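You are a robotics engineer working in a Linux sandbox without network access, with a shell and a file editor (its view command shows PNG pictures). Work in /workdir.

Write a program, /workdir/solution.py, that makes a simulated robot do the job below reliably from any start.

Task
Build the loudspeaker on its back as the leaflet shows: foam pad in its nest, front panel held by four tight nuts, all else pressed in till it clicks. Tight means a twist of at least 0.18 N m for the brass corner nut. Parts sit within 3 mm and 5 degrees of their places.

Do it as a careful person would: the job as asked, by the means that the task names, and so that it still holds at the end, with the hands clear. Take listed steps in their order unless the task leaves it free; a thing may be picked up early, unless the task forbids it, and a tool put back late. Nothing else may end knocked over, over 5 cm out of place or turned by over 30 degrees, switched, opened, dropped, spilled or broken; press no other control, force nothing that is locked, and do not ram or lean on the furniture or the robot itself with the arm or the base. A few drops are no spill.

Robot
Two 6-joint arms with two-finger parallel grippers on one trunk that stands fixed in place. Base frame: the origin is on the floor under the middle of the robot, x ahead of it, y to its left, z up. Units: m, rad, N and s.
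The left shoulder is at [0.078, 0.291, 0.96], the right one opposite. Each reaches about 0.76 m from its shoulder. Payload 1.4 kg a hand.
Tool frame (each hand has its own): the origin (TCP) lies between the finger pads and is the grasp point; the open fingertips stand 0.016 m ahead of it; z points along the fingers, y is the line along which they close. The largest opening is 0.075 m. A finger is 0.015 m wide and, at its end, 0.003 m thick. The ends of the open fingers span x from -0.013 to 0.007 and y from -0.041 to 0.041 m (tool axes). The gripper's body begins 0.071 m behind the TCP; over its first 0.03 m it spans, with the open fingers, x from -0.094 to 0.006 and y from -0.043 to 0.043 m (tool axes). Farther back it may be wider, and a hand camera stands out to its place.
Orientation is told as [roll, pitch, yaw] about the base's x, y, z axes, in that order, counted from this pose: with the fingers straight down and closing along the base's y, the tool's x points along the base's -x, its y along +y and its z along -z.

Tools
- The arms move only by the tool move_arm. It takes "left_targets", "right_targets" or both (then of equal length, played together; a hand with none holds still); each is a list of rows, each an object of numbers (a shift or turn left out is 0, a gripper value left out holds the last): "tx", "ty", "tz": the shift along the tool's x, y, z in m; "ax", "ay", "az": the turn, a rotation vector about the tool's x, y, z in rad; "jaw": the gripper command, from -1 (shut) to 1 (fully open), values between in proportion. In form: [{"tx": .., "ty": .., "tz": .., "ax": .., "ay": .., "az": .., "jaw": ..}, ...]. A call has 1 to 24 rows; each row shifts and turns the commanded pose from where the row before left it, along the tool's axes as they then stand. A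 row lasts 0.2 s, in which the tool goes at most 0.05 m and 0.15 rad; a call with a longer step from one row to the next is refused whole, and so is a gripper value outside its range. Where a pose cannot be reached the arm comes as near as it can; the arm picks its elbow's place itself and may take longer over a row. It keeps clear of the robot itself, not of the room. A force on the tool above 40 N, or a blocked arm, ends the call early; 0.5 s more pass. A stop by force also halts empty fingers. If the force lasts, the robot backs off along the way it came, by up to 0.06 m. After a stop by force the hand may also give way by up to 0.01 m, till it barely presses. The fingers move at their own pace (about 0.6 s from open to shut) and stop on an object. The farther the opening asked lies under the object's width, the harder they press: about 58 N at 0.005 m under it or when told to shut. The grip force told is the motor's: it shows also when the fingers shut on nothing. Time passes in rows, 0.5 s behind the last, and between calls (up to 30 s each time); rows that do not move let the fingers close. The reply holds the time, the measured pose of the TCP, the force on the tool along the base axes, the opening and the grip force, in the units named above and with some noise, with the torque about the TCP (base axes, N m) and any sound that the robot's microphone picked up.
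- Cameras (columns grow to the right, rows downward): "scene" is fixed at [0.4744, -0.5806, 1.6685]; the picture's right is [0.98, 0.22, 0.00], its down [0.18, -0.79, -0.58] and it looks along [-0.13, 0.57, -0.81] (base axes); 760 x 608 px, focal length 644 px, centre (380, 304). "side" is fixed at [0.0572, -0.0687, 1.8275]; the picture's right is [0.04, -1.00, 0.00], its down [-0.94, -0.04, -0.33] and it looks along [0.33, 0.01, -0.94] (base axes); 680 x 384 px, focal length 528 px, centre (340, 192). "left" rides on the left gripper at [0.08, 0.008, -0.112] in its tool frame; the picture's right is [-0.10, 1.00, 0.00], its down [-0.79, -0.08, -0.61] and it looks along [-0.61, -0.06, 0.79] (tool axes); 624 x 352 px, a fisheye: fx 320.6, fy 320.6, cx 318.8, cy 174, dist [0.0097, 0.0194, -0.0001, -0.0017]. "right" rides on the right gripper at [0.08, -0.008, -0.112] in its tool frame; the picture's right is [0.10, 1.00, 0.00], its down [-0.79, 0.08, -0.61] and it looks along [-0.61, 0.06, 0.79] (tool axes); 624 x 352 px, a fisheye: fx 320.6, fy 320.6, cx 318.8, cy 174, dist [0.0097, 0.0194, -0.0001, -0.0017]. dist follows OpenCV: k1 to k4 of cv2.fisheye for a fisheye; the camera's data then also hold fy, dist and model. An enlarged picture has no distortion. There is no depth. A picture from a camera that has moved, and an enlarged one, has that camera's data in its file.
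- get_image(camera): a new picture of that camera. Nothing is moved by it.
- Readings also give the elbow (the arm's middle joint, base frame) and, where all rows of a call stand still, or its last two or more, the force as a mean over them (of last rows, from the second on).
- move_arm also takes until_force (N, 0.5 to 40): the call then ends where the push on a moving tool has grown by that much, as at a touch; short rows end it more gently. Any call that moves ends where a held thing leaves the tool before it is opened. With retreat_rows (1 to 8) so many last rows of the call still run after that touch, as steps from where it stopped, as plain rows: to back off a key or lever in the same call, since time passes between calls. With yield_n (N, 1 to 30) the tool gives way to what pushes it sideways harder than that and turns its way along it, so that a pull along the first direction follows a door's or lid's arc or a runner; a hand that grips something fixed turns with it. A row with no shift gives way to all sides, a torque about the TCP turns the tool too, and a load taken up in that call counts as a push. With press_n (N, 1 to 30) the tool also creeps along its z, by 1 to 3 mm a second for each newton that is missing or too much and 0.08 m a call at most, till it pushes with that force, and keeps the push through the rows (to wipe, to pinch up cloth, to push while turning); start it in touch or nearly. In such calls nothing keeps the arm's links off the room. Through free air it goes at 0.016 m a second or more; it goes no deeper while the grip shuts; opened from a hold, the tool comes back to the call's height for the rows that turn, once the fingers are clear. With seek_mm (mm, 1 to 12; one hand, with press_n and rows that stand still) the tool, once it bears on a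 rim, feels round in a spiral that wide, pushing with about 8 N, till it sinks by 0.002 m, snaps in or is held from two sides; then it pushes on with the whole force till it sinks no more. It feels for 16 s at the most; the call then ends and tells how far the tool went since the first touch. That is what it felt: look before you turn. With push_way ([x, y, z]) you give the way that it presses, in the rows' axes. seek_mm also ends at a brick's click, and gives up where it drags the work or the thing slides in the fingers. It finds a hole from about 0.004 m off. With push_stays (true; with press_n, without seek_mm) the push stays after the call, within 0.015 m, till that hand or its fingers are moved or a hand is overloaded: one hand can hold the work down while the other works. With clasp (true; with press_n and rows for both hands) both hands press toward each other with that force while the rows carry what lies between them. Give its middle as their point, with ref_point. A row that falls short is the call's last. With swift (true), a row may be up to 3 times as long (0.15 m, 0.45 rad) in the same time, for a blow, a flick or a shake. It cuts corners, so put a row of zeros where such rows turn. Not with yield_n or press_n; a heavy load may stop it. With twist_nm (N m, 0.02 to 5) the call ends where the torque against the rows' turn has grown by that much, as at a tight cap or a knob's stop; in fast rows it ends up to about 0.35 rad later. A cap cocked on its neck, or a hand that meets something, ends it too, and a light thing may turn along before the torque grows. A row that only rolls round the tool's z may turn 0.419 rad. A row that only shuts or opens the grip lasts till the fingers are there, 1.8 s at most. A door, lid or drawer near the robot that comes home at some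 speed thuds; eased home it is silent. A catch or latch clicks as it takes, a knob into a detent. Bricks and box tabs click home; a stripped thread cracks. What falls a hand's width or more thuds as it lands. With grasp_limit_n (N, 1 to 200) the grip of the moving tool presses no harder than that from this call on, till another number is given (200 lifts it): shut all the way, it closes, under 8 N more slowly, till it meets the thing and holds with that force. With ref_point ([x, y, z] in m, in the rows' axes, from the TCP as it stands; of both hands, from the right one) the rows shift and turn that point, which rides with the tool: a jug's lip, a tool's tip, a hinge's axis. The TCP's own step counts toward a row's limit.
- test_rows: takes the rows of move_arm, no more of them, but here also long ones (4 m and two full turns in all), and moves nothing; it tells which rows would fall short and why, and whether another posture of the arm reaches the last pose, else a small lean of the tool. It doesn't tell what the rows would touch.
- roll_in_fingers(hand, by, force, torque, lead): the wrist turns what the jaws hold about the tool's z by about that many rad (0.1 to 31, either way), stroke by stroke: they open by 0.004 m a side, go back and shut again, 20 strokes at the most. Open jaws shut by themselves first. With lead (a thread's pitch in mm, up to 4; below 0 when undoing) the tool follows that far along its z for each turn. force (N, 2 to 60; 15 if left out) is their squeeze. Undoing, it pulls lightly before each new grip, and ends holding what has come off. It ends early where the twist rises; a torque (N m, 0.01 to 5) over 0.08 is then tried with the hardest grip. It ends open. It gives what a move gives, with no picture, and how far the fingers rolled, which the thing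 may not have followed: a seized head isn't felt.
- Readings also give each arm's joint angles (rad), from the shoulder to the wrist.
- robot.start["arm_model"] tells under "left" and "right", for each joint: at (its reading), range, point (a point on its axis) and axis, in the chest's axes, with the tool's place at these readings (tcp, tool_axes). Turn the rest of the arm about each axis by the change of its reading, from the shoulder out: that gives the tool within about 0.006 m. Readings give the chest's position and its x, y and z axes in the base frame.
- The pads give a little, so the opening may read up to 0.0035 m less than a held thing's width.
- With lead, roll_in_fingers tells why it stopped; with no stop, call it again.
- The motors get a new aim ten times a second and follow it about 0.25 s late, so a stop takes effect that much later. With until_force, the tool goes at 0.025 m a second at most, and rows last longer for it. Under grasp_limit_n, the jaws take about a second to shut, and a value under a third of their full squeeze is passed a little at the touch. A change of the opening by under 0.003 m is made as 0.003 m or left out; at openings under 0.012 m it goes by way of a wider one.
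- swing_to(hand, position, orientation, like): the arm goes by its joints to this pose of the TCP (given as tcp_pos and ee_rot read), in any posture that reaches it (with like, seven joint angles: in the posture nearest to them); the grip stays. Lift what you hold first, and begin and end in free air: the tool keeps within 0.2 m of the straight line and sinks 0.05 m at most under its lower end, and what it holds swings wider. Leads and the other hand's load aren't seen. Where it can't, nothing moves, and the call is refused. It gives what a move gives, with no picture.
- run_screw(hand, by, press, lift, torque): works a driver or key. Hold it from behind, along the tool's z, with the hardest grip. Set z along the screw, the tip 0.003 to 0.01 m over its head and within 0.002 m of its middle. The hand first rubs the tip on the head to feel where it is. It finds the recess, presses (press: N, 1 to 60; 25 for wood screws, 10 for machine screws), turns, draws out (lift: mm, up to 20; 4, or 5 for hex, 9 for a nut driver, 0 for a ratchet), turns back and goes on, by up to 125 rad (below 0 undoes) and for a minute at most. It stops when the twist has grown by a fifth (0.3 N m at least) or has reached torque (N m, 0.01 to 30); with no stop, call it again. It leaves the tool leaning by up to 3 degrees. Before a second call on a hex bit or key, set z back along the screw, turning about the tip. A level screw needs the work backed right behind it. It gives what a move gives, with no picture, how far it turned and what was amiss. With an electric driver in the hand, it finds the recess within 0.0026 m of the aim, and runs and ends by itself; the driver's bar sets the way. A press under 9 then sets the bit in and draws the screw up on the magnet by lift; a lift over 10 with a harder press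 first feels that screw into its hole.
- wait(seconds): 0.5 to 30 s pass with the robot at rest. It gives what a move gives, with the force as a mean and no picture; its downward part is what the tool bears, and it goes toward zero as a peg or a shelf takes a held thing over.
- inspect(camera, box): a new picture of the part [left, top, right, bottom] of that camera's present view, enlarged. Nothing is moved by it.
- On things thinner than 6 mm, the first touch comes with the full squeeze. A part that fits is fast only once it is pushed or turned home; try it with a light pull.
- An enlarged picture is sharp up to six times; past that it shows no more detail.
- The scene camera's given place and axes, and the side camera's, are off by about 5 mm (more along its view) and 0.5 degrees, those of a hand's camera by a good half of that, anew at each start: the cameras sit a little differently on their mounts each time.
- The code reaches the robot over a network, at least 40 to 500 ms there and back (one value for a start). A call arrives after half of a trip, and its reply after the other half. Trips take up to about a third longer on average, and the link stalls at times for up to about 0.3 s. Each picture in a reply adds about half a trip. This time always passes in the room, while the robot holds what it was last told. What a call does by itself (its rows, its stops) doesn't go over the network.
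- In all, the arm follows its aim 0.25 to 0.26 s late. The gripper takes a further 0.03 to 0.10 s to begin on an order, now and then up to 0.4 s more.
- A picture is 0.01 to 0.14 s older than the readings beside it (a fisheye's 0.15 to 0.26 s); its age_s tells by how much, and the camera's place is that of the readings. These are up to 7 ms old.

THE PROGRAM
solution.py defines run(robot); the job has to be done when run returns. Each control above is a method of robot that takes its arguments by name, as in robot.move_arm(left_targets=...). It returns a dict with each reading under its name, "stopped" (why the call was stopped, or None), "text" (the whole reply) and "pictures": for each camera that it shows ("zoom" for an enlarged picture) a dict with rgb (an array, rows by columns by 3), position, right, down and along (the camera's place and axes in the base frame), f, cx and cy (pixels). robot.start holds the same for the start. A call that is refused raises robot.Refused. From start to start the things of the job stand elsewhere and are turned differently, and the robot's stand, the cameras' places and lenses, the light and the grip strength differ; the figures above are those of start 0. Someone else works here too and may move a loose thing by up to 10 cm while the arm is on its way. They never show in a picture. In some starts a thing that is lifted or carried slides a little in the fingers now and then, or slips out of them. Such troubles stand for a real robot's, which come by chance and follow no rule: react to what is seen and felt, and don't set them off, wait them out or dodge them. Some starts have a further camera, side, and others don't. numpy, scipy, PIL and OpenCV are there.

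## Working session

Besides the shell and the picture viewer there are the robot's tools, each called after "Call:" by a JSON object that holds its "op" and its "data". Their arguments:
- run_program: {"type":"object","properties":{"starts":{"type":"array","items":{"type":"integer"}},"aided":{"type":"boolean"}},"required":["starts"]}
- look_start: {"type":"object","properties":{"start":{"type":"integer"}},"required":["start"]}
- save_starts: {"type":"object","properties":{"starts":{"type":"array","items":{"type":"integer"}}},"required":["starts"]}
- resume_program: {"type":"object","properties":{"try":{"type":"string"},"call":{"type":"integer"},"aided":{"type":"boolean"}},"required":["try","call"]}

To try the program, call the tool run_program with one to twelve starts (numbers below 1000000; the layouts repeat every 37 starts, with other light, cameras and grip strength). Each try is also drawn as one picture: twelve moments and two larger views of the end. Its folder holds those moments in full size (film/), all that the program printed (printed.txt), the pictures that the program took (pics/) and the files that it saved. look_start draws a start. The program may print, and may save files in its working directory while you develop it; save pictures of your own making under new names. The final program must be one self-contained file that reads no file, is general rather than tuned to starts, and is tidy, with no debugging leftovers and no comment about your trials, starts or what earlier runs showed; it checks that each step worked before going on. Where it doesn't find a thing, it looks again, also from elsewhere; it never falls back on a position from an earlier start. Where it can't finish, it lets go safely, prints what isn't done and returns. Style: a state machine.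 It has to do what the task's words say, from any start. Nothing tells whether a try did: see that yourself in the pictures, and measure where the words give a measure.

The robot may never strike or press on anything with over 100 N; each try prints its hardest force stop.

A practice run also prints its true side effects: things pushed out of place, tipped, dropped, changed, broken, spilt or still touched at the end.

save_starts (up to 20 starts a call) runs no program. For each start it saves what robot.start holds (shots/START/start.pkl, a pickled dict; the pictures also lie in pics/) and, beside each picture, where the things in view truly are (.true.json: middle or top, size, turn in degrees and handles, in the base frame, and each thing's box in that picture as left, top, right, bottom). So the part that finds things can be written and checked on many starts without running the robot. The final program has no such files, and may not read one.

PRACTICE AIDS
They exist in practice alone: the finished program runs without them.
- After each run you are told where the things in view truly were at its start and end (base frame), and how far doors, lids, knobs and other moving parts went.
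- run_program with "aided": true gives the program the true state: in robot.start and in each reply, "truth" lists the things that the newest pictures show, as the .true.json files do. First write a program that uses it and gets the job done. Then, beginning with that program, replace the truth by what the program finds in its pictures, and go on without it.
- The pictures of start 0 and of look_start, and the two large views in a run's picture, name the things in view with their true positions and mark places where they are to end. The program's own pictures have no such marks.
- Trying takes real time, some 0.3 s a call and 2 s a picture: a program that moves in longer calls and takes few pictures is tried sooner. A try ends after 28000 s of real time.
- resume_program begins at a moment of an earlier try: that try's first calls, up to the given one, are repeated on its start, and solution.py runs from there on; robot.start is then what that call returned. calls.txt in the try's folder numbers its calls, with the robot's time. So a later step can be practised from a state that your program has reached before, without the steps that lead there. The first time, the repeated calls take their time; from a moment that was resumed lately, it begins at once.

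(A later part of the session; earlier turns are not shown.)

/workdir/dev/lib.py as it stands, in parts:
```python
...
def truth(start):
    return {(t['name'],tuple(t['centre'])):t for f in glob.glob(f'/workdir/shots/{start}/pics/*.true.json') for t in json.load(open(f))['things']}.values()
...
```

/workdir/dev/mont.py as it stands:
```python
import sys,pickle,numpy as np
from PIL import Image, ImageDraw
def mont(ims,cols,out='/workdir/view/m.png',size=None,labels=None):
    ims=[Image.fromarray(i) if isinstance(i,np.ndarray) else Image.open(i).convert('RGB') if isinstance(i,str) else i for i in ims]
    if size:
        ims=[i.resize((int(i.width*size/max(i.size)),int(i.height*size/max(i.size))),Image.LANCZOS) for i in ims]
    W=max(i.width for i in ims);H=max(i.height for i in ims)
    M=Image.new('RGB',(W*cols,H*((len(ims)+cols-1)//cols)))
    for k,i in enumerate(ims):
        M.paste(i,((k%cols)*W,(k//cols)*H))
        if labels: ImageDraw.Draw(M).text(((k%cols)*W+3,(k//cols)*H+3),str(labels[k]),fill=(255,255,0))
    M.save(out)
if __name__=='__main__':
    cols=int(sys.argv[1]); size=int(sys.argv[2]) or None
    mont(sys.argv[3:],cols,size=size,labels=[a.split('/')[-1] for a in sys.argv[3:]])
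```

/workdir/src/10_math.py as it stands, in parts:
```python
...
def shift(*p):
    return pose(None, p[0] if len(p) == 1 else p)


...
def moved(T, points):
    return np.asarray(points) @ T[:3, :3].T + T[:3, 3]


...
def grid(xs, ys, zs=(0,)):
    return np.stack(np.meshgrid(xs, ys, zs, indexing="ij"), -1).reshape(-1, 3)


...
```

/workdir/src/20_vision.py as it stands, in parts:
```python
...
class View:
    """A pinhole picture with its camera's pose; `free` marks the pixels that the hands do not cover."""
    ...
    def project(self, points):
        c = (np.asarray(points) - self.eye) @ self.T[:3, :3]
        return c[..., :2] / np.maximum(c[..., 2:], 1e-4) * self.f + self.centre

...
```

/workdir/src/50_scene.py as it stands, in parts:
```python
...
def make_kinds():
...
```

```bash
cd /workdir; cat dev/lib.py dev/exp.py dev/nut1.py dev/collect.py dev/t4.py
```

```text
import glob,pickle,time,json,sys
sys.path.insert(0,'/workdir/dev')
for _f in sorted(glob.glob('/workdir/src/[0-8]*.py')):
    exec(compile(open(_f).read(),_f,'exec'))
np.set_printoptions(linewidth=200,suppress=True,precision=2)
from mont import mont
def overlay(v,parts,blockers=(),up=1,col=(255,0,255),img=None):
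    if img is None:
        img=v.rgb.copy(); e=cv2.morphologyEx(v.free,cv2.MORPH_GRADIENT,np.ones((2,2),np.uint8))>0; img[e]=(0,255,255)
        img=cv2.resize(img,None,fx=up,fy=up,interpolation=cv2.INTER_CUBIC)
    for u in outline_in(v,parts,blockers,np.zeros(3))[0]:
        cv2.circle(img,tuple((((u+.5)*up-.5)*16).round().astype(int).tolist()),14*up,col,-1,cv2.LINE_AA,4)
    return img
def dumpv(v): return dict(rgb=v.rgb,f=v.f,centre=v.centre,T=v.T,free=v.free)
def loadv(d):
    v=View.__new__(View); v.__dict__.update(d); v.blurred={}; return v
def truth(start):
    return {(t['name'],tuple(t['centre'])):t for f in glob.glob(f'/workdir/shots/{start}/pics/*.true.json') for t in json.load(open(f))['things']}.values()
def radial(arm,p,lean,dh=0,bank=0):
    d=np.asarray(p)-arm.chain.base
    return pose(leaning(np.arctan2(d[1],d[0])+dh*DEG,lean*DEG,bank*DEG),p)
from lib import *
SEAT=dict(crossover=[(52,0,10)],capacitor=[(52,-19,13.7)],foam=[(-45,0,10)],panel=[(0,0,84)],nut=[(x,y,93) for x,y in STUDS],tube=[(37,44,63),(37,-44,63)],tweeter=[(70,0,78)],woofer=[(-36,0,51.7)],ring=[(-36,0,96)])
NAMES={'pad':'foam','board':'crossover'}
def hl(T):
    h=np.degrees(np.arctan2(-T[0,1],T[1,1])); f=spin(-h*DEG)[:3,:3]@T[:3,2]; return '%.0f/%.0f/%.0f'%(h,np.degrees(np.arctan2(f[0],-f[2])),np.degrees(np.arcsin(T[2,1])))
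def said(r): return [l for l in r['text'].split('\n') if not l.startswith(('left','right','chest','time'))]
class Exp:
    def __init__(s,robot,state=None):
        s.r=robot; s.K=make_kinds(); s.arms=[Arm(robot,x) for x in ('left','right')] if state is None else None; s.n=0; s.views=[]
        if state: return s.restore(state)
        s.L,s.R=s.arms; tr=robot.start['truth']
        c=[t for t in tr if 'cabinet' in t['name']][0]['centre']; s.W=W=shift(c[0],c[1],0.7705); s.S=Scene(s.K,W)
        for t in tr:
            n=t['name'].split()[-1]; n=NAMES.get(n,n)
            if n in s.K and 'work' not in t['name']:
                k=s.K[n]; T=shift(t['centre'])@spin((t['yaw']+90)*DEG)@pose(turn(Y*t['tilt']*DEG))@shift(-k.middle)
                if n=='cabinet': T=W
                if n=='panel': T=W@shift(0,.178,.014)
                s.S.things.append(Thing(k,T))
        for a in s.arms: a.swing_to(a.joints(s.parked(a)))
    def save(s,name='state.pkl'):
        pickle.dump(dict(W=s.W,things=[(t.kind.name,t.T,t.fitted) for t in s.S.things],arms=[{k:v for k,v in a.__dict__.items() if k not in('robot',)} for a in s.arms]),open(name,'wb'))
        print('SAVED',name,s.r.wait(seconds=.5)['time'])
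    def restore(s,name):
        import lib; sys.modules.setdefault('lib',lib)
        d=pickle.load(open(name,'rb')); s.W=d['W']; s.S=Scene(s.K,s.W); s.arms=[]
        for n,T,f in d['things']: t=Thing(s.K[n],T); t.fitted=f; s.S.things.append(t)
        for x in d['arms']: a=Arm.__new__(Arm); a.__dict__.update(x); a.robot=s.r; s.arms.append(a)
        s.L,s.R=s.arms
    def parked(s,a): return radial(a,(0.22,0.52*np.sign(a.chain.base[1]),1.03),5)
    def travel(s,a,T,held=None,H=None,opening=None):
        for o in s.arms:
            if o is not a and np.linalg.norm(o.T[:3,3]-s.parked(o)[:3,3])>.03: s.travel2(o,s.parked(o))
        s.travel2(a,T,held,H,opening)
    def travel2(s,a,T,held=None,H=None,opening=None):
        pts=hand_points(max(a.opening,opening or 0))
        if held: pts=np.vstack([pts,moved(H,held.kind.corners)])
        a.follow(route(a,s.S.relief(held),a.joints(T),pts),opening=opening)
        if a.lost: a.swing_to(a.aim)
    def calibrate(s,a):
        sg=np.sign(a.chain.base[1]); marks=[s.S.cabinet.part,(s.S.board_shape,s.W),s.S.all('panel')[0].part]; V=[]
        for p,h,l,b in (((-60,60,200),-20,5,0),((0,20,150),0,25,0),((-70,170,170),-60,0,0),((-20,-40,160),10,20,10),((-20,270,150),-75,15,-15),((-130,90,140),0,10,0),((10,120,150),-50,30,10),((-70,200,160),-120,-12,0)):
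            T=pose(leaning(sg*h*DEG,l*DEG,sg*b*DEG),moved(s.W,np.array(p)*[1,sg,1]*MM))
            if a.chain.solve(T)[1]<.05: continue
            s.travel(a,T); v=a.look('wide'); u=loadv(dumpv(v)); u.T=inv(a.T)@v.T; u.free=np.ones_like(u.free); V.append(u); a.learn_from(v,marks)
        print('fingers',a.find_fingers(V[:4]),a.grip_frame[:3,3]*1000)
    def keep(s,v,parts,tag):
        s.n+=1; cv2.imwrite(f'my{s.n:03d}_{tag}.jpg',overlay(v,parts)[...,::-1])
    def locate(s,a,t,v,size=.004,brute=False,z=.001):
        bl=s.S.parts(t); c=t.middle; best=None
        for ang in (np.arange(0,360,20) if brute else [0]):
            T=shift(c)@spin(ang*DEG)@shift(-c)@t.T
            f=fit([v],[(t.kind.shape,T)],c,spreads(np.diag([size,size,z]),np.diag([.01,.01,.15 if brute else max(size*15,.01)])),bl)
            if best is None or f.score>best[0].score: best=(f,f.move@T)
        print('  locate',t.kind.name,'%.2f'%best[0].score,best[0].count,gap(t.T@shift(t.kind.middle),best[1]@shift(t.kind.middle))*1000)
        t.T=best[1]; s.keep(v,[t.part],t.kind.name); return best[0].score
    def inhand(s,a,t,H,v,size=.002,B=None):
        T=a.T@H; R=a.T[:3,:3]
        f=fit([v],[(t.kind.shape,T)],a.T[:3,3],spreads((R*[size,size/2,size]).T,(R*[.01,.04,.01]).T) if B is None else B,s.S.parts(t))
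        H2=inv(a.T)@f.move@T; print('  in hand %.2f'%f.score,f.count,gap(H,H2)*1000); s.keep(v,[(t.kind.shape,a.T@H2)],'held'); return H2
    def inspect(s,t,brute=False):
        rel=s.S.relief(); best=None
        for a in s.arms:
            P=np.array([pose(leaning(h*DEG,l*DEG),t.middle+[0,0,up]) for h in range(0,360,15) for l in (0,10,20,30) for up in (.05,.08)])
            c=awkwardness(a,rel,P,.075,0)+np.linalg.norm(a.chain.base-t.middle)+P[:,2,3]*10
            if best is None or c.min()<best[0]: best=(c.min(),a,P[c.argmin()])
        _,a,P=best; s.travel(a,P,opening=.075); return s.locate(a,t,a.look('close',at=t.middle),.008,brute)
    def pick(s,t,m,limit=None):
        a=m.arm; rel=inv(t.T)@m.pick.T; T0=t.T
        s.travel(a,shift(0,0,PICK_LIFT)@m.pick.T,opening=m.pick.opening)
        s.locate(a,t,a.look('close',at=t.middle),.003)
        T=shift(t.middle-moved(T0,t.kind.middle))@m.pick.T if not t.kind.turns else t.T@rel
        a.glide(shift(0,0,.012)@T); a.glide(T,pace=.3); e=gap(a.T,T)*1000
        a.trim(np.zeros(3),T[:3,3],.0012,3); print('  pick',hl(T),e,gap(a.T,T)[:3]*1000)
        a.set_opening(0,**({'grasp_limit_n':limit} if limit else {})); print('  width',a.opening,a.squeeze,said(a.reply))
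        a.play([a.aim],rest=1)
        R=a.T[:3,:3]; H=s.inhand(a,t,inv(a.T)@t.T,a.look('close',at=t.middle),B=spreads(np.diag([.002,.002,.0007]),np.diag([.02,.02,.06])))
        a.glide(shift(0,0,PICK_LIFT)@T); print('  lifted',gap(a.T,shift(0,0,PICK_LIFT)@T)*1000,a.force,a.opening)
        return H
    def push(s,a,T,F,point,steps,tag='',ref=None):
        """hand target T, force ramp"""
        for f in steps:
            q=a.q.copy(); d=a.bearing(q,-Z*f,point); way=np.sign(d)*(np.abs(d)>.004)
            a.play([(a.aim+q+d+a.lead(way))/2,q+d+a.lead(way)],rest=1)
            print('  push',tag,f,(moved(a.T,point)-ref)*1000,a.force,said(a.reply))
            if 'heard' in a.reply['text']: break
    def relax(s,a): a.play([a.q+a.lead(np.zeros(6))],rest=1,pace=.3)
    def put(s,t,m,H,seat=None,off=(0,0),presses=(3,6,10,15,20,26,31),short=0):
        a=m.arm; k=t.kind; plan=m.place.T@inv(m.G)
        def hand(P):
            G=inv(H)
            if k.turns: return min(P@k.spins()@G,key=lambda T:np.linalg.norm(gap(T,m.place.T)[3:]))
            R=swing((m.place.T@H)[:3,2],P[:3,2])@m.place.T[:3,:3]; return pose(R,moved(P,k.middle)-R@moved(H,k.middle))
        if seat is None:
            s.travel(a,shift(0,0,.02)@hand(plan),t,H); H=s.inhand(a,t,H,a.look('close',at=a.T[:3,3]))
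            a.glide(shift(0,0,.006)@hand(plan)); a.glide(shift(0,0,-.001)@hand(plan),pace=.2,free=False)
        else:
            rel=inv(s.S.cabinet.T)@plan; rel[2,3]-=short; up=k.entry+.012
            s.travel(a,shift(0,0,up)@hand(s.S.cabinet.T@rel),t,H)
            for it in range(2):
                H=s.inhand(a,t,H,a.look('close',at=a.T[:3,3]),.001)
                v=a.look('normal',at=moved(s.S.cabinet.T,rel[:3,3])); s.assembly(a,v,(k.shape,a.T@H),t)
                P=shift(off[0],off[1],0)@s.S.cabinet.T@rel
                if it==0: a.glide(shift(0,0,k.entry+.004)@hand(P),pace=.3)
            tip=H[:3,3]; ok=a.trim(tip,P[:3,3]+[0,0,k.entry+.003],.0005); print('  hover',hl(a.T),ok,(moved(a.T,tip)-P[:3,3])*1000,rotvec((a.T@H)[:3,:3]@P[:3,:3].T)*1000)
            P=s.S.cabinet.T@rel; ref=P[:3,3]
            q=a.q.copy(); q[1]+=-.006/a.chain.jacobian(q)[1][2,1]; a.follow([q],free=False); print('  entered',(moved(a.T,tip)-ref)*1000,a.force,said(a.reply))
            a.glide(shift(off[0],off[1],short)@hand(P),pace=.15,free=False); print('  down',(moved(a.T,tip)-ref)*1000,a.force,said(a.reply))
            s.push(a,None,None,tip,presses,k.name,ref); s.relax(a)
        t.T=a.T@H
        return H
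    def release(s,t,m):
        a=m.arm; a.set_opening(m.place.opening,grasp_limit_n=200); a.glide(shift(0,0,.03)@a.T,pace=.5); s.locate(a,t,a.look('close',at=t.middle),.002,z=.002)
    def assembly(s,a,v,held,t=None):
        group=[x for x in s.S.things if x.fitted or x is s.S.cabinet]; c=a.T[:3,3]
        f=fit([v],[x.part for x in group],c,spreads(np.diag([.002,.002,.001]),np.diag([.004,.004,.01])),s.S.parts(t,*group)+([held] if held else []))
        print('  cabinet %.2f'%f.score,f.count,(moved(f.move,c)-c)*1000,rotvec(f.move[:3,:3])*1000)
        for x in group: x.T=f.move@x.T
        s.keep(v,[x.part for x in group],'cab')
    def do(s,name,i=0,t=None,short=0,limit=None,release=True,flip=False,**kw):
        t=t or [x for x in s.S.all(name) if not x.fitted][0]; k=t.kind; print('==',name,i); z0=t.T[:3,2].copy()
        s.inspect(t,brute=name in('crossover','capacitor','tube','foam') and not hasattr(t,'seen')); t.seen=True
        if (t.T[:3,2]@z0<0)!=flip: t.T=t.T@shift(k.middle)@pose(turn(X*np.pi))@shift(-k.middle)
        for n in range(4):
            seat=s.S.cabinet.T@shift(np.array(SEAT[name][i])*MM); t0=time.time()
            m,final=plan_move(s.S,s.arms,t,shift(0,0,short)@seat,k.entry+.012); print(' plan',m.arm.side,'%.1f'%m.cost,final,hl(m.pick.T),hl(m.place.T),m.G[:3,3]*1000,'%.1fs'%(time.time()-t0))
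            H=s.pick(t,m,limit); H=s.put(t,m,H,seat if final else None,short=short,**kw)
            if final and not release: return t,m,H
            s.release(t,m)
            if final: t.fitted=True; print('  result',(inv(seat)@t.T)[:3,3]*1000,np.degrees(tilt_of(t.T))); return t,m,H
from exp import *
import traceback
def run(robot):
    e=Exp(robot,'/workdir/runs/017_start2/s5.pkl'); i,side,H=pickle.load(open('/workdir/runs/017_start2/held.pkl','rb')); a=e.R
    ref=moved(e.S.cabinet.T,[-.097,-.057,.093])+[.0012,.0008,0]; tip=H[:3,3]+[.0021,0,-.003]
    def show(tag,look=True,p=None):
        print(tag,hl(a.T),(moved(a.T,tip if p is None else p)-ref)*1000,a.force,a.reply['right_ft_torque'][2],'lag %.0f'%((a.aim-a.q)[5]*1000),a.opening,a.squeeze,said(a.reply),a.reply['time'],end=' ')
        print([(x['centre'],x['yaw']) for x in robot.inspect(camera=a.side,box=[220,110,420,310]).get('truth',[]) if ('nut' in x['name']) and x['centre'][2]>.8] if look else '')
    def at(h,z): R=leaning(h*DEG,0); return pose(R,ref+[0,0,z]-R@tip)
    def JJ(p):
        J=a.chain.jacobian(a.q)[1]; return (J[:3]+np.cross(J[3:].T,a.T[:3,:3]@p).T)[:,[1,3,4]]
    def send(aims,jaws,**kw):
        P=np.array([a.chain.links(q)[0] for q in [a.aim]+aims]); st=inv(P[:-1])@P[1:]
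        rows=[dict(zip(("tx","ty","tz","ax","ay","az"),v)) for v in np.c_[st[:,:3,3],rotvec(st[:,:3,:3])].tolist()]
        for k,w in jaws.items(): rows[k]['jaw']=2*w/.075-1; rows[k]['tx']+=1e-5
        r=robot.move_arm(right_targets=rows,swift=True,**kw); a.aim=aims[-1]; a.read(r)
        if r['stopped']: a.aim=a.q+a.lead(np.zeros(6))*0
    def arc(h0,h1,z,step,hop=0,push=0):
        n=int(abs(h1-h0)/step)+1; u=np.linspace(0,1,n+1); Q=np.array([a.joints(at(h0+(h1-h0)*t,z+hop*np.sin(np.pi*t))) for t in u])
        V=np.gradient(Q,axis=0); W=np.tanh(V/.003); V[[0,-1]]*=np.array([[.5],[0]])
        return [q+a.lead(w)+v*[0,0,0,.45,.45,.45]+a.bearing(q,-Z*push) for q,w,v in zip(Q,W,V)]
    a.glide(shift(0,0,.008)@a.T); a.glide(at(60,.018)); show('back',0)
    a.trim(tip,ref+[0,0,.0145],.0006,3); show('trim',0)
    for k in range(25):
        now=moved(a.T,tip); 
        if now[2]-ref[2]<.0095: break
        d=ref-now; d[2]=0; d=d+unit(d)*.0012+np.r_[RNG.normal(size=2)*.0003,0]; J=JJ(tip)
        step=np.zeros(6); step[[1,3,4]]=np.linalg.solve(J,d); step[1]=0
        way=np.sign(step); way[1]=np.sign(-J[2,0])
        base=a.q+a.lead(way)+a.bearing(a.q,-Z*2.0,tip)
        fr=a.bearing(a.q,unit(d)*.8,tip); 
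        a.play([base+fr*.5-way*a.play_width*[0,0,0,.3,.3,0],base+fr+step/2,base+fr+step],rest=1); show('rub %s'%(d[:2]*1000),0)
    send(arc(60,-60,.006,9,push=2),{}); show('fwd'); turned=120
    for r in range(14):
        z=max(.006-turned/360e3,0)+.0035
        A=arc(-60,145,z,15,.004); A=[a.q+a.lead(np.zeros(6))]+A+[A[-1]]*3
        send(A,{0:.05,len(A)-3:.015},grasp_limit_n=14); show('ret',0)
        send(arc(145,-60,z,13),{},twist_nm=.15); show('fwd'); turned+=205
        if a.reply['stopped'] or a.reply['right_ft_torque'][2]>.13: break
    h=yaw_of(a.T@spin(np.pi))/DEG; h=float(hl(a.T).split('/')[0])
    a.play([a.q+a.lead(np.zeros(6))],opening=.05); a.glide(at(h,.03)); a.swing_to(a.aim); a.glide(at(60,.02)); a.glide(at(60,.0035)); a.set_opening(0,grasp_limit_n=200); show('grip'); e.save('s6.pkl')
    base=a.q.copy()
    for tq in (.1,.2,.3,.4,.5,.6,.7,.8,.9,1.0,1.2):
        d=a.bearing(a.q,np.zeros(3),torque=-Z*tq); way=np.array([0,0,0,0,0,1.]); hh=float(hl(a.T).split('/')[0])
        a.play([a.q+d+a.lead(way)],rest=2); show('tq %.1f q6 %.3f'%(tq,a.q[5]))
        if 'crack' in a.reply['text']: break
    a.play([a.q+a.lead(np.zeros(6))],opening=.05); a.glide(shift(0,0,.03)@a.T)
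    t=e.S.things[i]; t.T=e.S.cabinet.T@shift(-.097,-.057,.093); t.fitted=True; e.save('s7.pkl')
    def press(t,opening,top):
        c=moved(t.T,[0,0,top]); edge=np.array([.0064,0,.018]); rel=e.S.relief(t)
        R=np.array([leaning(h*DEG,l*DEG) for h in range(0,360,10) for l in range(0,50,5)]); P=pose(R,c-R@edge)
        b=min(e.arms,key=lambda b:awkwardness(b,rel,P,opening,.02).min()); T=P[awkwardness(b,rel,P,opening,.02).argmin()]
        e.travel(b,shift(0,0,.015)@T,opening=opening); b.glide(shift(0,0,.003)@T); b.trim(edge,c+[0,0,.002],.001,2); print(' press',hl(b.T))
        e.push(b,None,None,edge,(3,6,10,15,20,26,31),t.kind.name,c); e.relax(b); b.glide(shift(0,0,.03)@T); b.set_opening(.075); e.locate(b,t,b.look('close',at=t.middle),.002,z=.004)
    for name,j,kw in (('tweeter',0,{}),('woofer',0,{}),('ring',0,{}),('tube',1,dict(short=.012,presses=()))):
        try:
            t,m,H=e.do(name,j,**kw)
            if name=='tube': t.T=e.S.cabinet.T@shift(np.array(SEAT[name][j])*MM); press(t,.021,.039)
            e.save(name+'.pkl')
        except Exception: print(traceback.format_exc()[-600:]); break
from exp import *
import traceback
def packed(v,tag,**kw): return dict(png=cv2.imencode('.png',v.rgb)[1],f=v.f,centre=v.centre,T=v.T.copy(),free=cv2.imencode('.png',v.free)[1],tag=tag,**kw)
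def run(robot):
    e=Exp(robot); D=[]; W=e.W
    for a in e.arms: a.follow([a.joints(e.parked(a))])
    for cam in ('scene','side'):
        if cam not in robot.start['pictures']: continue
        v=View(robot.get_image(camera=cam)['pictures'][cam]); D.append(packed(v,cam))
        for y in (-.27,0,.28):
            c=moved(W,[-.03,y,0]); px=v.project(c+.19*around(16)); lo,hi=np.clip([px.min(0),px.max(0)],0,v.rgb.shape[1::-1])
            try: u=View(robot.inspect(camera=cam,box=np.r_[lo,hi].round().astype(int).tolist())['pictures']['zoom']); D.append(packed(u,cam+'tile')); print(cam,u.rgb.shape,u.f)
            except Exception as x: print('tile',x)
    def dump(): pickle.dump(dict(W=W,views=D,things=[(t.kind.name,t.T) for t in e.S.things],truth=robot.start['truth']),open('data.pkl','wb'))
    dump(); T0=[(t,t.T.copy()) for t in e.S.things]
    marks=[e.S.cabinet.part,(e.S.board_shape,W),e.S.all('panel')[0].part]
    for a in e.arms[::-1]:
        sg=np.sign(a.chain.base[1]); V=[]
        for p,h,l,b in (((-60,60,200),-20,5,0),((0,20,150),0,25,0),((-70,170,170),-60,0,0),((-20,-40,160),10,20,10),((-20,270,150),-75,15,-15),((-130,90,140),0,10,0),((10,120,150),-50,30,10),((-70,200,160),-120,-12,0),((-110,290,190),10,-10,0)):
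            T=pose(leaning(sg*h*DEG,l*DEG,sg*b*DEG),moved(W,np.array(p)*[1,sg,1]*MM))
            if a.chain.solve(T)[1]<.05: continue
            try: e.travel(a,T)
            except Trouble as x: print('skip',p,str(x)[:60]); continue
            v=a.look('wide'); u=loadv(dumpv(v)); u.T=inv(a.T)@v.T; u.free=np.ones_like(u.free); V.append(u); raw=v.T.copy(); ok=a.learn_from(v,marks)
            D.append(packed(v,'cal',ok=ok,raw=raw,side=a.side,q=a.q,way=a.way,inhand=u.T,opening=a.opening))
        print('fingers',a.side,a.find_fingers(V[:4]),a.grip_frame[:3,3]*1000,[int(d['ok']) for d in D if d.get('side')==a.side])
        a.set_opening(0); v=a.look('wide'); D.append(packed(v,'shut',side=a.side,inhand=inv(a.T@inv(a.grip_frame))@v.T,opening=a.opening))
        try:
            rel=e.S.relief(); sp=free_spots(e.S,rel,[a],.03)[0]; tips=np.array([(x,0,.016) for x in (-.0061,.0064)])
            R=np.array([leaning(h*DEG,l*DEG) for h in range(0,360,15) for l in (5,15,25)]); P=pose(R,sp+[0,0,.003]-R@tips[1]); T=P[awkwardness(a,rel,P,0,.03,0).argmin()]
            e.travel(a,shift(0,0,.02)@T); a.glide(shift(0,0,.004)@T); out=[]
            for dz in (-.002,-.005,-.009):
                a.glide(shift(0,0,dz)@T,pace=.2,free=False); out.append('%.1f (%.1f N)'%((moved(a.T,tips)[:,2].min()-sp[2])*1000,a.force[2]))
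            print('touch',a.side,hl(T),out); a.glide(shift(0,0,.03)@T)
        except Exception: print(traceback.format_exc()[-300:])
        a.set_opening(.075)
    dump(); rel=e.S.relief(); todo=[]
    for t in e.S.things:
        if t.kind.name in ('cabinet',) or t in e.S.all('nut')[1:3]: continue
        for sgn in ((1,-1) if t.kind.name=='capacitor' else (0,)):
            best=None
            for a in e.arms:
                hs=range(0,360,15) if not sgn else np.degrees(np.arctan2(*(sgn*t.T[[1,0],2])))+np.arange(-45,46,15)
                P=np.array([pose(leaning(h*DEG,l*DEG),t.middle+[0,0,up]) for h in hs for l in (-10,0,10,20,30) for up in (.05,.08)])
                c=awkwardness(a,rel,P,.075,0)+np.linalg.norm(a.chain.base-t.middle)+P[:,2,3]*10
                if best is None or c.min()<best[0]: best=(c.min(),a,P[c.argmin()])
            if np.isfinite(best[0]): todo.append((best[1].side,t,best[1],best[2]))
            else: print('no view',t.kind.name,sgn)
    for _,t,a,P in sorted(todo,key=lambda x:x[0]):
        try: e.travel(a,P)
        except Trouble as x: print('skip',t.kind.name,str(x)[-200:]); continue
        v=a.look('close' if t.kind.reach<.045 else 'normal',at=t.middle); D.append(packed(v,'close',name=t.kind.name,index=e.S.things.index(t),side=a.side,truth=robot.wait(seconds=.5).get('truth')))
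    dump()
from lib import *
from exp import NAMES,hl
K=make_kinds()
class Fake:
    def __init__(s,st): s.start=st
for s in map(int,sys.argv[1:]):
    st=pickle.load(open(f'/workdir/shots/{s}/start.pkl','rb')); arms=[Arm(Fake(st),x) for x in('left','right')]; tr=list(truth(s))
    c=[t for t in tr if 'cabinet' in t['name']][0]['centre']; W=shift(c[0],c[1],.7705); S=Scene(K,W)
    for t in tr:
        n=t['name'].split()[-1]; n=NAMES.get(n,n)
        if n in K and n not in('cabinet','panel') and 'work' not in t['name']:
            k=K[n]; T=shift(t['centre'])@spin((t['yaw']+90)*DEG)@pose(turn(Y*t['tilt']*DEG))@shift(-k.middle); S.things.append(Thing(k,T))
    out=[]; t0=time.time()
    for n,seat in LEAFLET:
        seat=W@shift(np.array(seat)*MM); L=S.loose(n)
        if not L: out.append(n[:3]+' none'); continue
        t=L[0]; txt=''
        try:
            viewpoint(S,arms,t.middle)
            for i in range(5):
                m,fin=plan_move(S,arms,t,seat); txt+=m.arm.side[0]+'%.0f'%m.cost; t.T=m.place.T@inv(m.G)
                if fin: break
        except Trouble as e: txt+='!!'+str(e)[:8]
        t.T=seat; t.seated=True
        try:
            if n=='nut': k=plan_stroke(S,arms,t); txt+='[%s %.0f/%.0f %.0f]'%(k.arm.side[0],k.lean/DEG,k.bank/DEG,(k.first-k.last)/DEG)
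            else: plan_press(S,arms,t)
        except Trouble as e: txt+='!P'
        out.append(n[:3]+' '+txt)
    print(s,np.round(c[:2],2),*out,'%.0fs'%(time.time()-t0),flush=True)
```

View /workdir/start0/pics/000_scene.png

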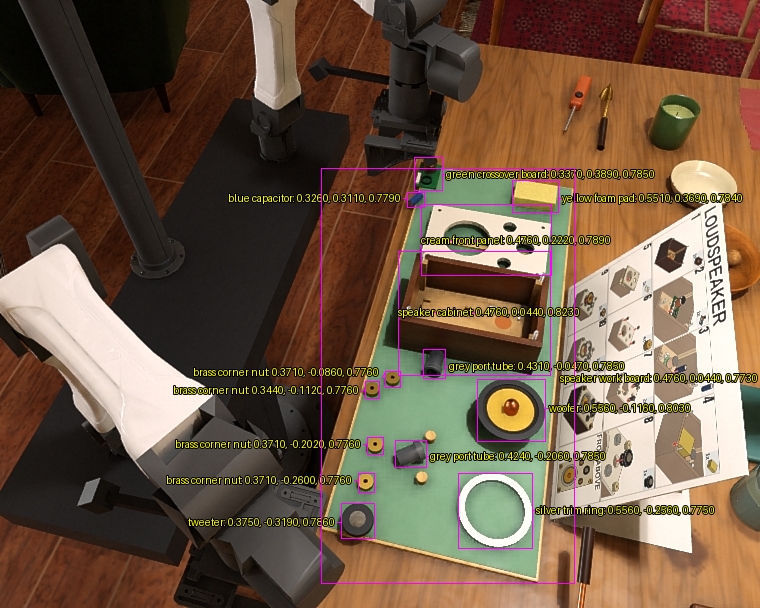

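```bash
cd /workdir; cat dev/fs.py dev/c4.py dev/c1.py dev/d24.py dev/mont.py; ls runs | head -60; ls runs/024* | head -20; python3 -c "
import json;d=json.load(open('shots/0/pics/'+[f for f in __import__('os').listdir('shots/0/pics') if 'true' in f and 'scene' in f][0]));print(json.dumps(d)[:2500])"
```

```text
from d24 import *
K=make_kinds()
COUNT=dict(woofer=1,ring=1,foam=1,crossover=1,tweeter=1,tube=2,capacitor=1,nut=4)
mode=sys.argv[1]; ims=[];lab=[]
for s in map(int,sys.argv[2:]):
    D=data(s); W=D['W']; S=Scene(K,W); S.things=[Thing(K['cabinet'],W),Thing(K['panel'],W@shift(0,.178,.014))]; V=[]
    for cam in('scene','side'):
        if cam=='side' and 'd' not in mode or cam=='scene' and 'c' not in mode: continue
        T=[unpack(d) for d in D['views'] if d['tag']==cam+'tile']
        if not T: continue
        f=fit(T,S.parts(),W[:3,3],spreads(np.eye(3)*.01,np.eye(3)*.01))
        if f.score>.5:
            for v in T: v.T=inv(f.move)@v.T; v.blurred={}
            V+=T
    if 'h' in mode: V+=[unpack(d) for d in D['views'] if d['tag']=='cal' and d['ok']]
    t0=time.time(); out=[]
    def pic(k,T,tag):
        p=moved(T,k.middle); bl=[t.part for t in S.things]
        for v in (best_views(V,p*[1,1,0]+[0,0,.77],bl,2)*2)[:2]:
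            u=v.cut(p,k.size+.02); ims.append(cv2.resize(overlay(u,[(k.shape,T)],bl),(150,150))); lab.append('%d %s %s'%(s,k.name[:4],tag))
    for n,c in COUNT.items():
        k=K[n]; F=search(V,S,k,c,S.things); TT=[T for m,T in D['things'] if m==n]; tr=[moved(T,k.middle) for T in TT]
        e=[min(np.linalg.norm(moved(f.T,k.middle)-p) for p in tr)*1000 for f in F]
        out.append(n[:4]+' '+','.join('%.2f%s'%(f.score,'' if x<6 else '(%.0f!)'%x) for f,x in list(zip(F,e))[:c])+'/'+('%.2f'%F[c].score if len(F)>c else '-'))
        for f,x in list(zip(F,e))[:c]:
            if x>15 and f.score>.45: pic(k,f.T,'false')
        for T,p in zip(TT,tr):
            if not any(np.linalg.norm(moved(f.T,k.middle)-p)<.015 for f in F): pic(k,T,'miss')
        S.things+=[Thing(k,f.T) for f in F[:c]]
    print(s,len(V),*out,'%.0fs'%(time.time()-t0),sep=' | ',flush=True)
if ims: mont(ims,12,out='/workdir/view/fs%s.png'%sys.argv[2],labels=lab)
from d24 import *
K=make_kinds(); import collections; R=collections.defaultdict(list); ims=[];lab=[]
for s in range(12):
    D=data(s); W=D['W']; S=Scene(K,W); S.things=[Thing(K[n],T) for n,T in D['things']]
    for d in D['views']:
        if d['tag']!='close' or d['name']=='panel': continue
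        t=S.things[d['index']]; v=unpack(d); k=t.kind; t0=time.time()
        T,sc=locate([v],S,k,t.middle*[1,1,0]+[.003,-.003,S.ground(t.middle)],.012,S.parts(t)); dt=time.time()-t0
        tr=[x for x in d['truth'] if x['name'].endswith({'foam':'pad','crossover':'board'}.get(k.name,k.name)) and 'work' not in x['name']]
        if T is None: R[k.name].append('none'); continue
        m=moved(T,k.middle); e=min([x['centre']-m for x in tr],key=np.linalg.norm)*1000 if tr else np.ones(3)*99
        other=locate([v],S,k,t.middle*[1,1,0]+[.035,.03,S.ground(t.middle)],.012,S.parts(t))[1] if s<6 else 0
        R[k.name].append('%d:%.2f/%.2f(%.0f,%.0f)t%.0f'%(s,sc,other,np.linalg.norm(e[:2]),e[2],np.degrees(tilt_of(T))))
        if sc<.55 or np.linalg.norm(e)>4: u=v.cut(m,k.size+.012); ims.append(cv2.resize(overlay(u,[(k.shape,T)],S.parts(t)),(200,200))); lab.append('%d %s %.2f'%(s,k.name,sc))
    
for k,x in R.items(): print(k,*x)
mont(ims,9,out='/workdir/view/a.jpg',labels=lab)
from d24 import *
K=make_kinds()
import collections
st=collections.defaultdict(list)
spots=dict(foam=[(x,y,25.8) for x in(-10,10) for y in(-10,10)],woofer=(0,0,42)+25*around(6),woofer2=(0,0,44)+46*around(6),ring=(0,0,9)+46.5*around(6),tweeter=(0,0,25)+16*around(6),tube=[(0,0,19)],capacitor=[(0,0,16)],nut=(0,0,11)+7*around(4),panel=[(-95,0,9),(20,0,9),(90,30,9)])
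def uv(c): c=c+6.; return np.c_[np.log(c[:,0]/c[:,1]),np.log(c[:,2]/c[:,1]),c.mean(1)]
for s in range(12):
    D=data(s); W=D['W']; cab=K['cabinet'].shape
    for d in D['views']:
        if d['tag'] not in('cal','scenetile','sidetile'): continue
        if s==9 and d['tag']=='scenetile': continue
        v=unpack(d); img=cv2.GaussianBlur(v.rgb,(0,0),1)
        def col(P):
            ok=unhidden(v,P,[],[(cab,W)]); px=v.project(P[ok]).round().astype(int); return img[px[:,1],px[:,0]]
        m=col(moved(W,np.array([(x,y,0) for x in range(-130,131,20) for y in range(-360,361,20) if not -90<y<270])*MM))
        if len(m)<30: continue
        m=uv(m); m0=np.median(m,0); st['mat '+d['tag']].append(m0[None]); st['matrel'].append(m-m0*[1,1,0])
        m=col(moved(W,np.array([(x,y,-10) for x in range(-100,101,20) for y in (430,450,-430)])*MM))
        if len(m): st['table'].append(uv(m)-m0*[1,1,0])
        for n,T in D['things']:
            for k in spots:
                if k.rstrip('2')==n:
                    c=col(moved(T,np.array(spots[k])*MM))
                    if len(c): st[k].append(uv(c)-m0*[1,1,0])
for k,x in st.items():
    x=np.vstack(x); print('%-14s'%k,len(x),*[np.percentile(x[:,i],[10,25,50,75,90]) for i in range(3)])
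from lib import *
def unpack(d):
    v=View.__new__(View); v.rgb=cv2.imdecode(d['png'],cv2.IMREAD_COLOR); v.free=cv2.imdecode(d['free'],cv2.IMREAD_GRAYSCALE); v.f=d['f']; v.centre=d['centre']; v.T=d['T'].copy(); v.blurred={}; return v
def data(s): return pickle.load(open(glob.glob(f'/workdir/runs/024_start{s}/data.pkl')[0],'rb'))
import sys,pickle,numpy as np
from PIL import Image, ImageDraw
def mont(ims,cols,out='/workdir/view/m.png',size=None,labels=None):
    ims=[Image.fromarray(i) if isinstance(i,np.ndarray) else Image.open(i).convert('RGB') if isinstance(i,str) else i for i in ims]
    if size:
        ims=[i.resize((int(i.width*size/max(i.size)),int(i.height*size/max(i.size))),Image.LANCZOS) for i in ims]
    W=max(i.width for i in ims);H=max(i.height for i in ims)
    M=Image.new('RGB',(W*cols,H*((len(ims)+cols-1)//cols)))
    for k,i in enumerate(ims):
        M.paste(i,((k%cols)*W,(k//cols)*H))
        if labels: ImageDraw.Draw(M).text(((k%cols)*W+3,(k//cols)*H+3),str(labels[k]),fill=(255,255,0))
    M.save(out)
if __name__=='__main__':
    cols=int(sys.argv[1]); size=int(sys.argv[2]) or None
    mont(sys.argv[3:],cols,size=size,labels=[a.split('/')[-1] for a in sys.argv[3:]])
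002_start0
003_start0
004_start0
005_start0
006_start0
007_start0
007_start3
008_start3
008_start5
009_start0
010_start3
011_start3
012_start3
013_start0
013_start3
014_start2
015_start2
016_start2
017_start2
018_start2
019_start2
020_start2
021_start2
022_start2
023_start2
024_start0
024_start1
024_start10
024_start11
024_start2
024_start3
024_start4
024_start5
024_start6
024_start7
024_start8
024_start9
runs/024_start0:
calls.txt
data.pkl
film
film.png
pics
printed.txt
solution.py

runs/024_start1:
calls.txt
data.pkl
film
film.png
pics
printed.txt
solution.py

runs/024_start10:
calls.txt
{"time_s": 0.0, "things": [{"name": "yellow foam pad", "centre": [0.551, 0.369, 0.784], "size": [0.05, 0.08, 0.026], "yaw": -90.0, "tilt": 0, "foot_top_z": [0.771, 0.797], "box": [512, 180, 558, 212]}, {"name": "cream front panel", "centre": [0.476, 0.222, 0.789], "size": [0.14, 0.22, 0.009], "yaw": -90.0, "tilt": 0, "foot_top_z": [0.785, 0.794], "box": [421, 204, 551, 275]}, {"name": "green crossover board", "centre": [0.337, 0.389, 0.785], "size": [0.07, 0.044, 0.028], "yaw": -90.0, "tilt": 0, "foot_top_z": [0.771, 0.799], "box": [414, 157, 442, 190]}, {"name": "blue capacitor", "centre": [0.326, 0.311, 0.779], "size": [0.016, 0.016, 0.032], "yaw": 12.0, "tilt": 90, "foot_top_z": [0.771, 0.787], "box": [407, 192, 424, 207]}, {"name": "brass corner nut", "centre": [0.371, -0.086, 0.776], "size": [0.023, 0.023, 0.011], "yaw": -90.0, "tilt": 0, "foot_top_z": [0.771, 0.782], "box": [385, 371, 400, 387]}, {"name": "brass corner nut", "centre": [0.344, -0.112, 0.776], "size": [0.023, 0.023, 0.011], "yaw": -170.0, "tilt": 0, "foot_top_z": [0.771, 0.782], "box": [365, 381, 379, 398]}, {"name": "brass corner nut", "centre": [0.371, -0.202, 0.776], "size": [0.023, 0.023, 0.011], "yaw": -90.0,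 "tilt": 0, "foot_top_z": [0.771, 0.782], "box": [367, 437, 383, 454]}, {"name": "brass corner nut", "centre": [0.371, -0.26, 0.776], "size": [0.023, 0.023, 0.011], "yaw": -90.0, "tilt": 0, "foot_top_z": [0.771, 0.782], "box": [358, 473, 374, 492]}, {"name": "woofer", "centre": [0.556, -0.116, 0.803], "size": [0.1, 0.1, 0.065], "yaw": -90.0, "tilt": 0, "foot_top_z": [0.771, 0.836], "box": [477, 379, 545, 441]}, {"name": "silver trim ring", "centre": [0.556, -0.256, 0.775], "size": [0.102, 0.102, 0.009], "yaw": -90.0, "tilt": 0, "foot_top_z": [0.771, 0.78], "box": [458, 473, 532, 548]}, {"name": "tweeter", "centre": [0.375, -0.319, 0.786], "size": [0.044, 0.044, 0.031], "yaw": -124.0, "tilt": 0, "foot_top_z": [0.771, 0.802], "box": [341, 503, 374, 538]}, {"name": "grey port tube", "centre": [0.424, -0.206, 0.785], "size": [0.03, 0.03, 0.039], "yaw": -145.0, "tilt": 84, "foot_top_z": [0.768, 0.802], "box": [395, 440, 426, 467]}, {"name": "grey port tube", "centre": [0.431, -0.047, 0.785], "size": [0.03, 0.03, 0.039], "yaw": 86.0, "tilt": 84, "foot_top_z": [0.768, 0.802], "box": [423, 349, 445, 378]}, {"name": "speaker cabinet", "centre": [0.476, 0.044, 0.823], "size": [0.14, 0.22, 0.105], "yaw": -90.0, "tilt": 0, "foot_top_z": [0.771, 0.876], "box": [398, 251, 550, 375]}, {"name
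```

```bash
cd /workdir; cat > dev/t5.py <<'EOF'
from lib import *
K=make_kinds(); NAMES={'pad':'foam','board':'crossover'}
ims=[];lab=[]
for s,n in ((0,'tube'),(4,'capacitor'),(6,'capacitor'),(7,'crossover'),(15,'crossover')):
    st=pickle.load(open(f'/workdir/shots/{s}/start.pkl','rb')); tr=list(truth(s))
    c=[t for t in tr if 'cabinet' in t['name']][0]['centre']
    for t in tr:
        m=t['name'].split()[-1]; m=NAMES.get(m,m)
        if m==n and 'work' not in t['name']:
            print(s,n,'board',c,t['centre'],t['yaw'],t['tilt'],t['foot_top_z'])
            v=View(st['pictures']['scene']); u=v.cut(np.array(t['centre']),.11); ims.append(cv2.resize(u.rgb,(330,330),interpolation=cv2.INTER_CUBIC)); lab.append('%d %s'%(s,n))
mont(ims,3,out='/workdir/view/a.jpg',labels=lab)
EOF
cd dev; OMP_NUM_THREADS=1 python3 t5.py
```

```text
0 tube board [0.476, 0.044, 0.823] [0.424, -0.206, 0.785] -145.0 84 [0.768, 0.802]
0 tube board [0.476, 0.044, 0.823] [0.431, -0.047, 0.785] 86.0 84 [0.768, 0.802]
4 capacitor board [0.326, 0.044, 0.823] [0.189, 0.121, 0.779] 63.0 90 [0.771, 0.787]
6 capacitor board [0.476, -0.006, 0.823] [0.659, 0.359, 0.768] -31.0 90 [0.756, 0.779]
7 crossover board [0.426, -0.106, 0.823] [0.308, 0.266, 0.785] 139.0 0 [0.771, 0.799]
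15 crossover board [0.376, -0.006, 0.823] [0.221, 0.354, 0.784] 21.0 23 [0.755, 0.813]
```

View /workdir/view/a.jpg

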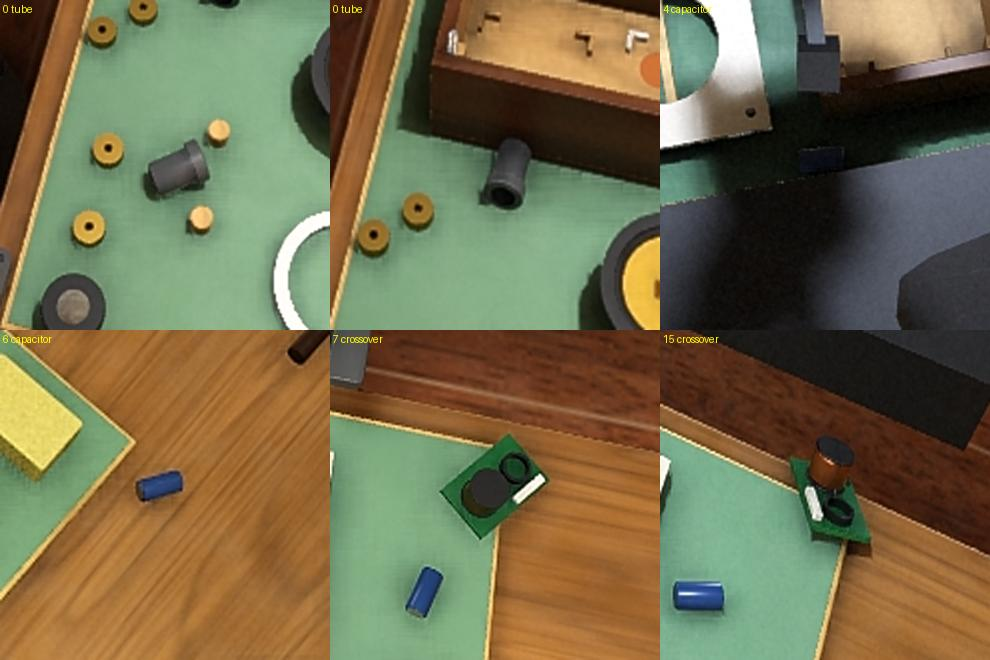

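```bash
cd /workdir; cat > dev/t6.py <<'EOF'
from lib import *
ims=[];lab=[]
for s in range(20):
    st=pickle.load(open(f'/workdir/shots/{s}/start.pkl','rb')); tr=list(truth(s))
    c=[t for t in tr if 'cabinet' in t['name']][0]['centre']; W=shift(c[0],c[1],.7705)
    v=View(st['pictures']['scene'])
    P=moved(W,grid(np.arange(.45,-.25,-.003),np.arange(.65,-.65,-.003))-[0,0,.0105]); n=(len(np.arange(.45,-.25,-.003)),-1)
    im=cv2.remap(v.rgb,v.project(P).reshape(*n,2).astype(np.float32),None,cv2.INTER_LINEAR)
    im[int(.297/.003),::4]=(255,0,255)
    ims.append(cv2.resize(im,None,fx=.85,fy=.85)); lab.append('%d'%s)
mont(ims,4,out='/workdir/view/a.jpg',labels=lab)
EOF
cd dev; OMP_NUM_THREADS=1 python3 t6.py
```

```text
(no output)
```

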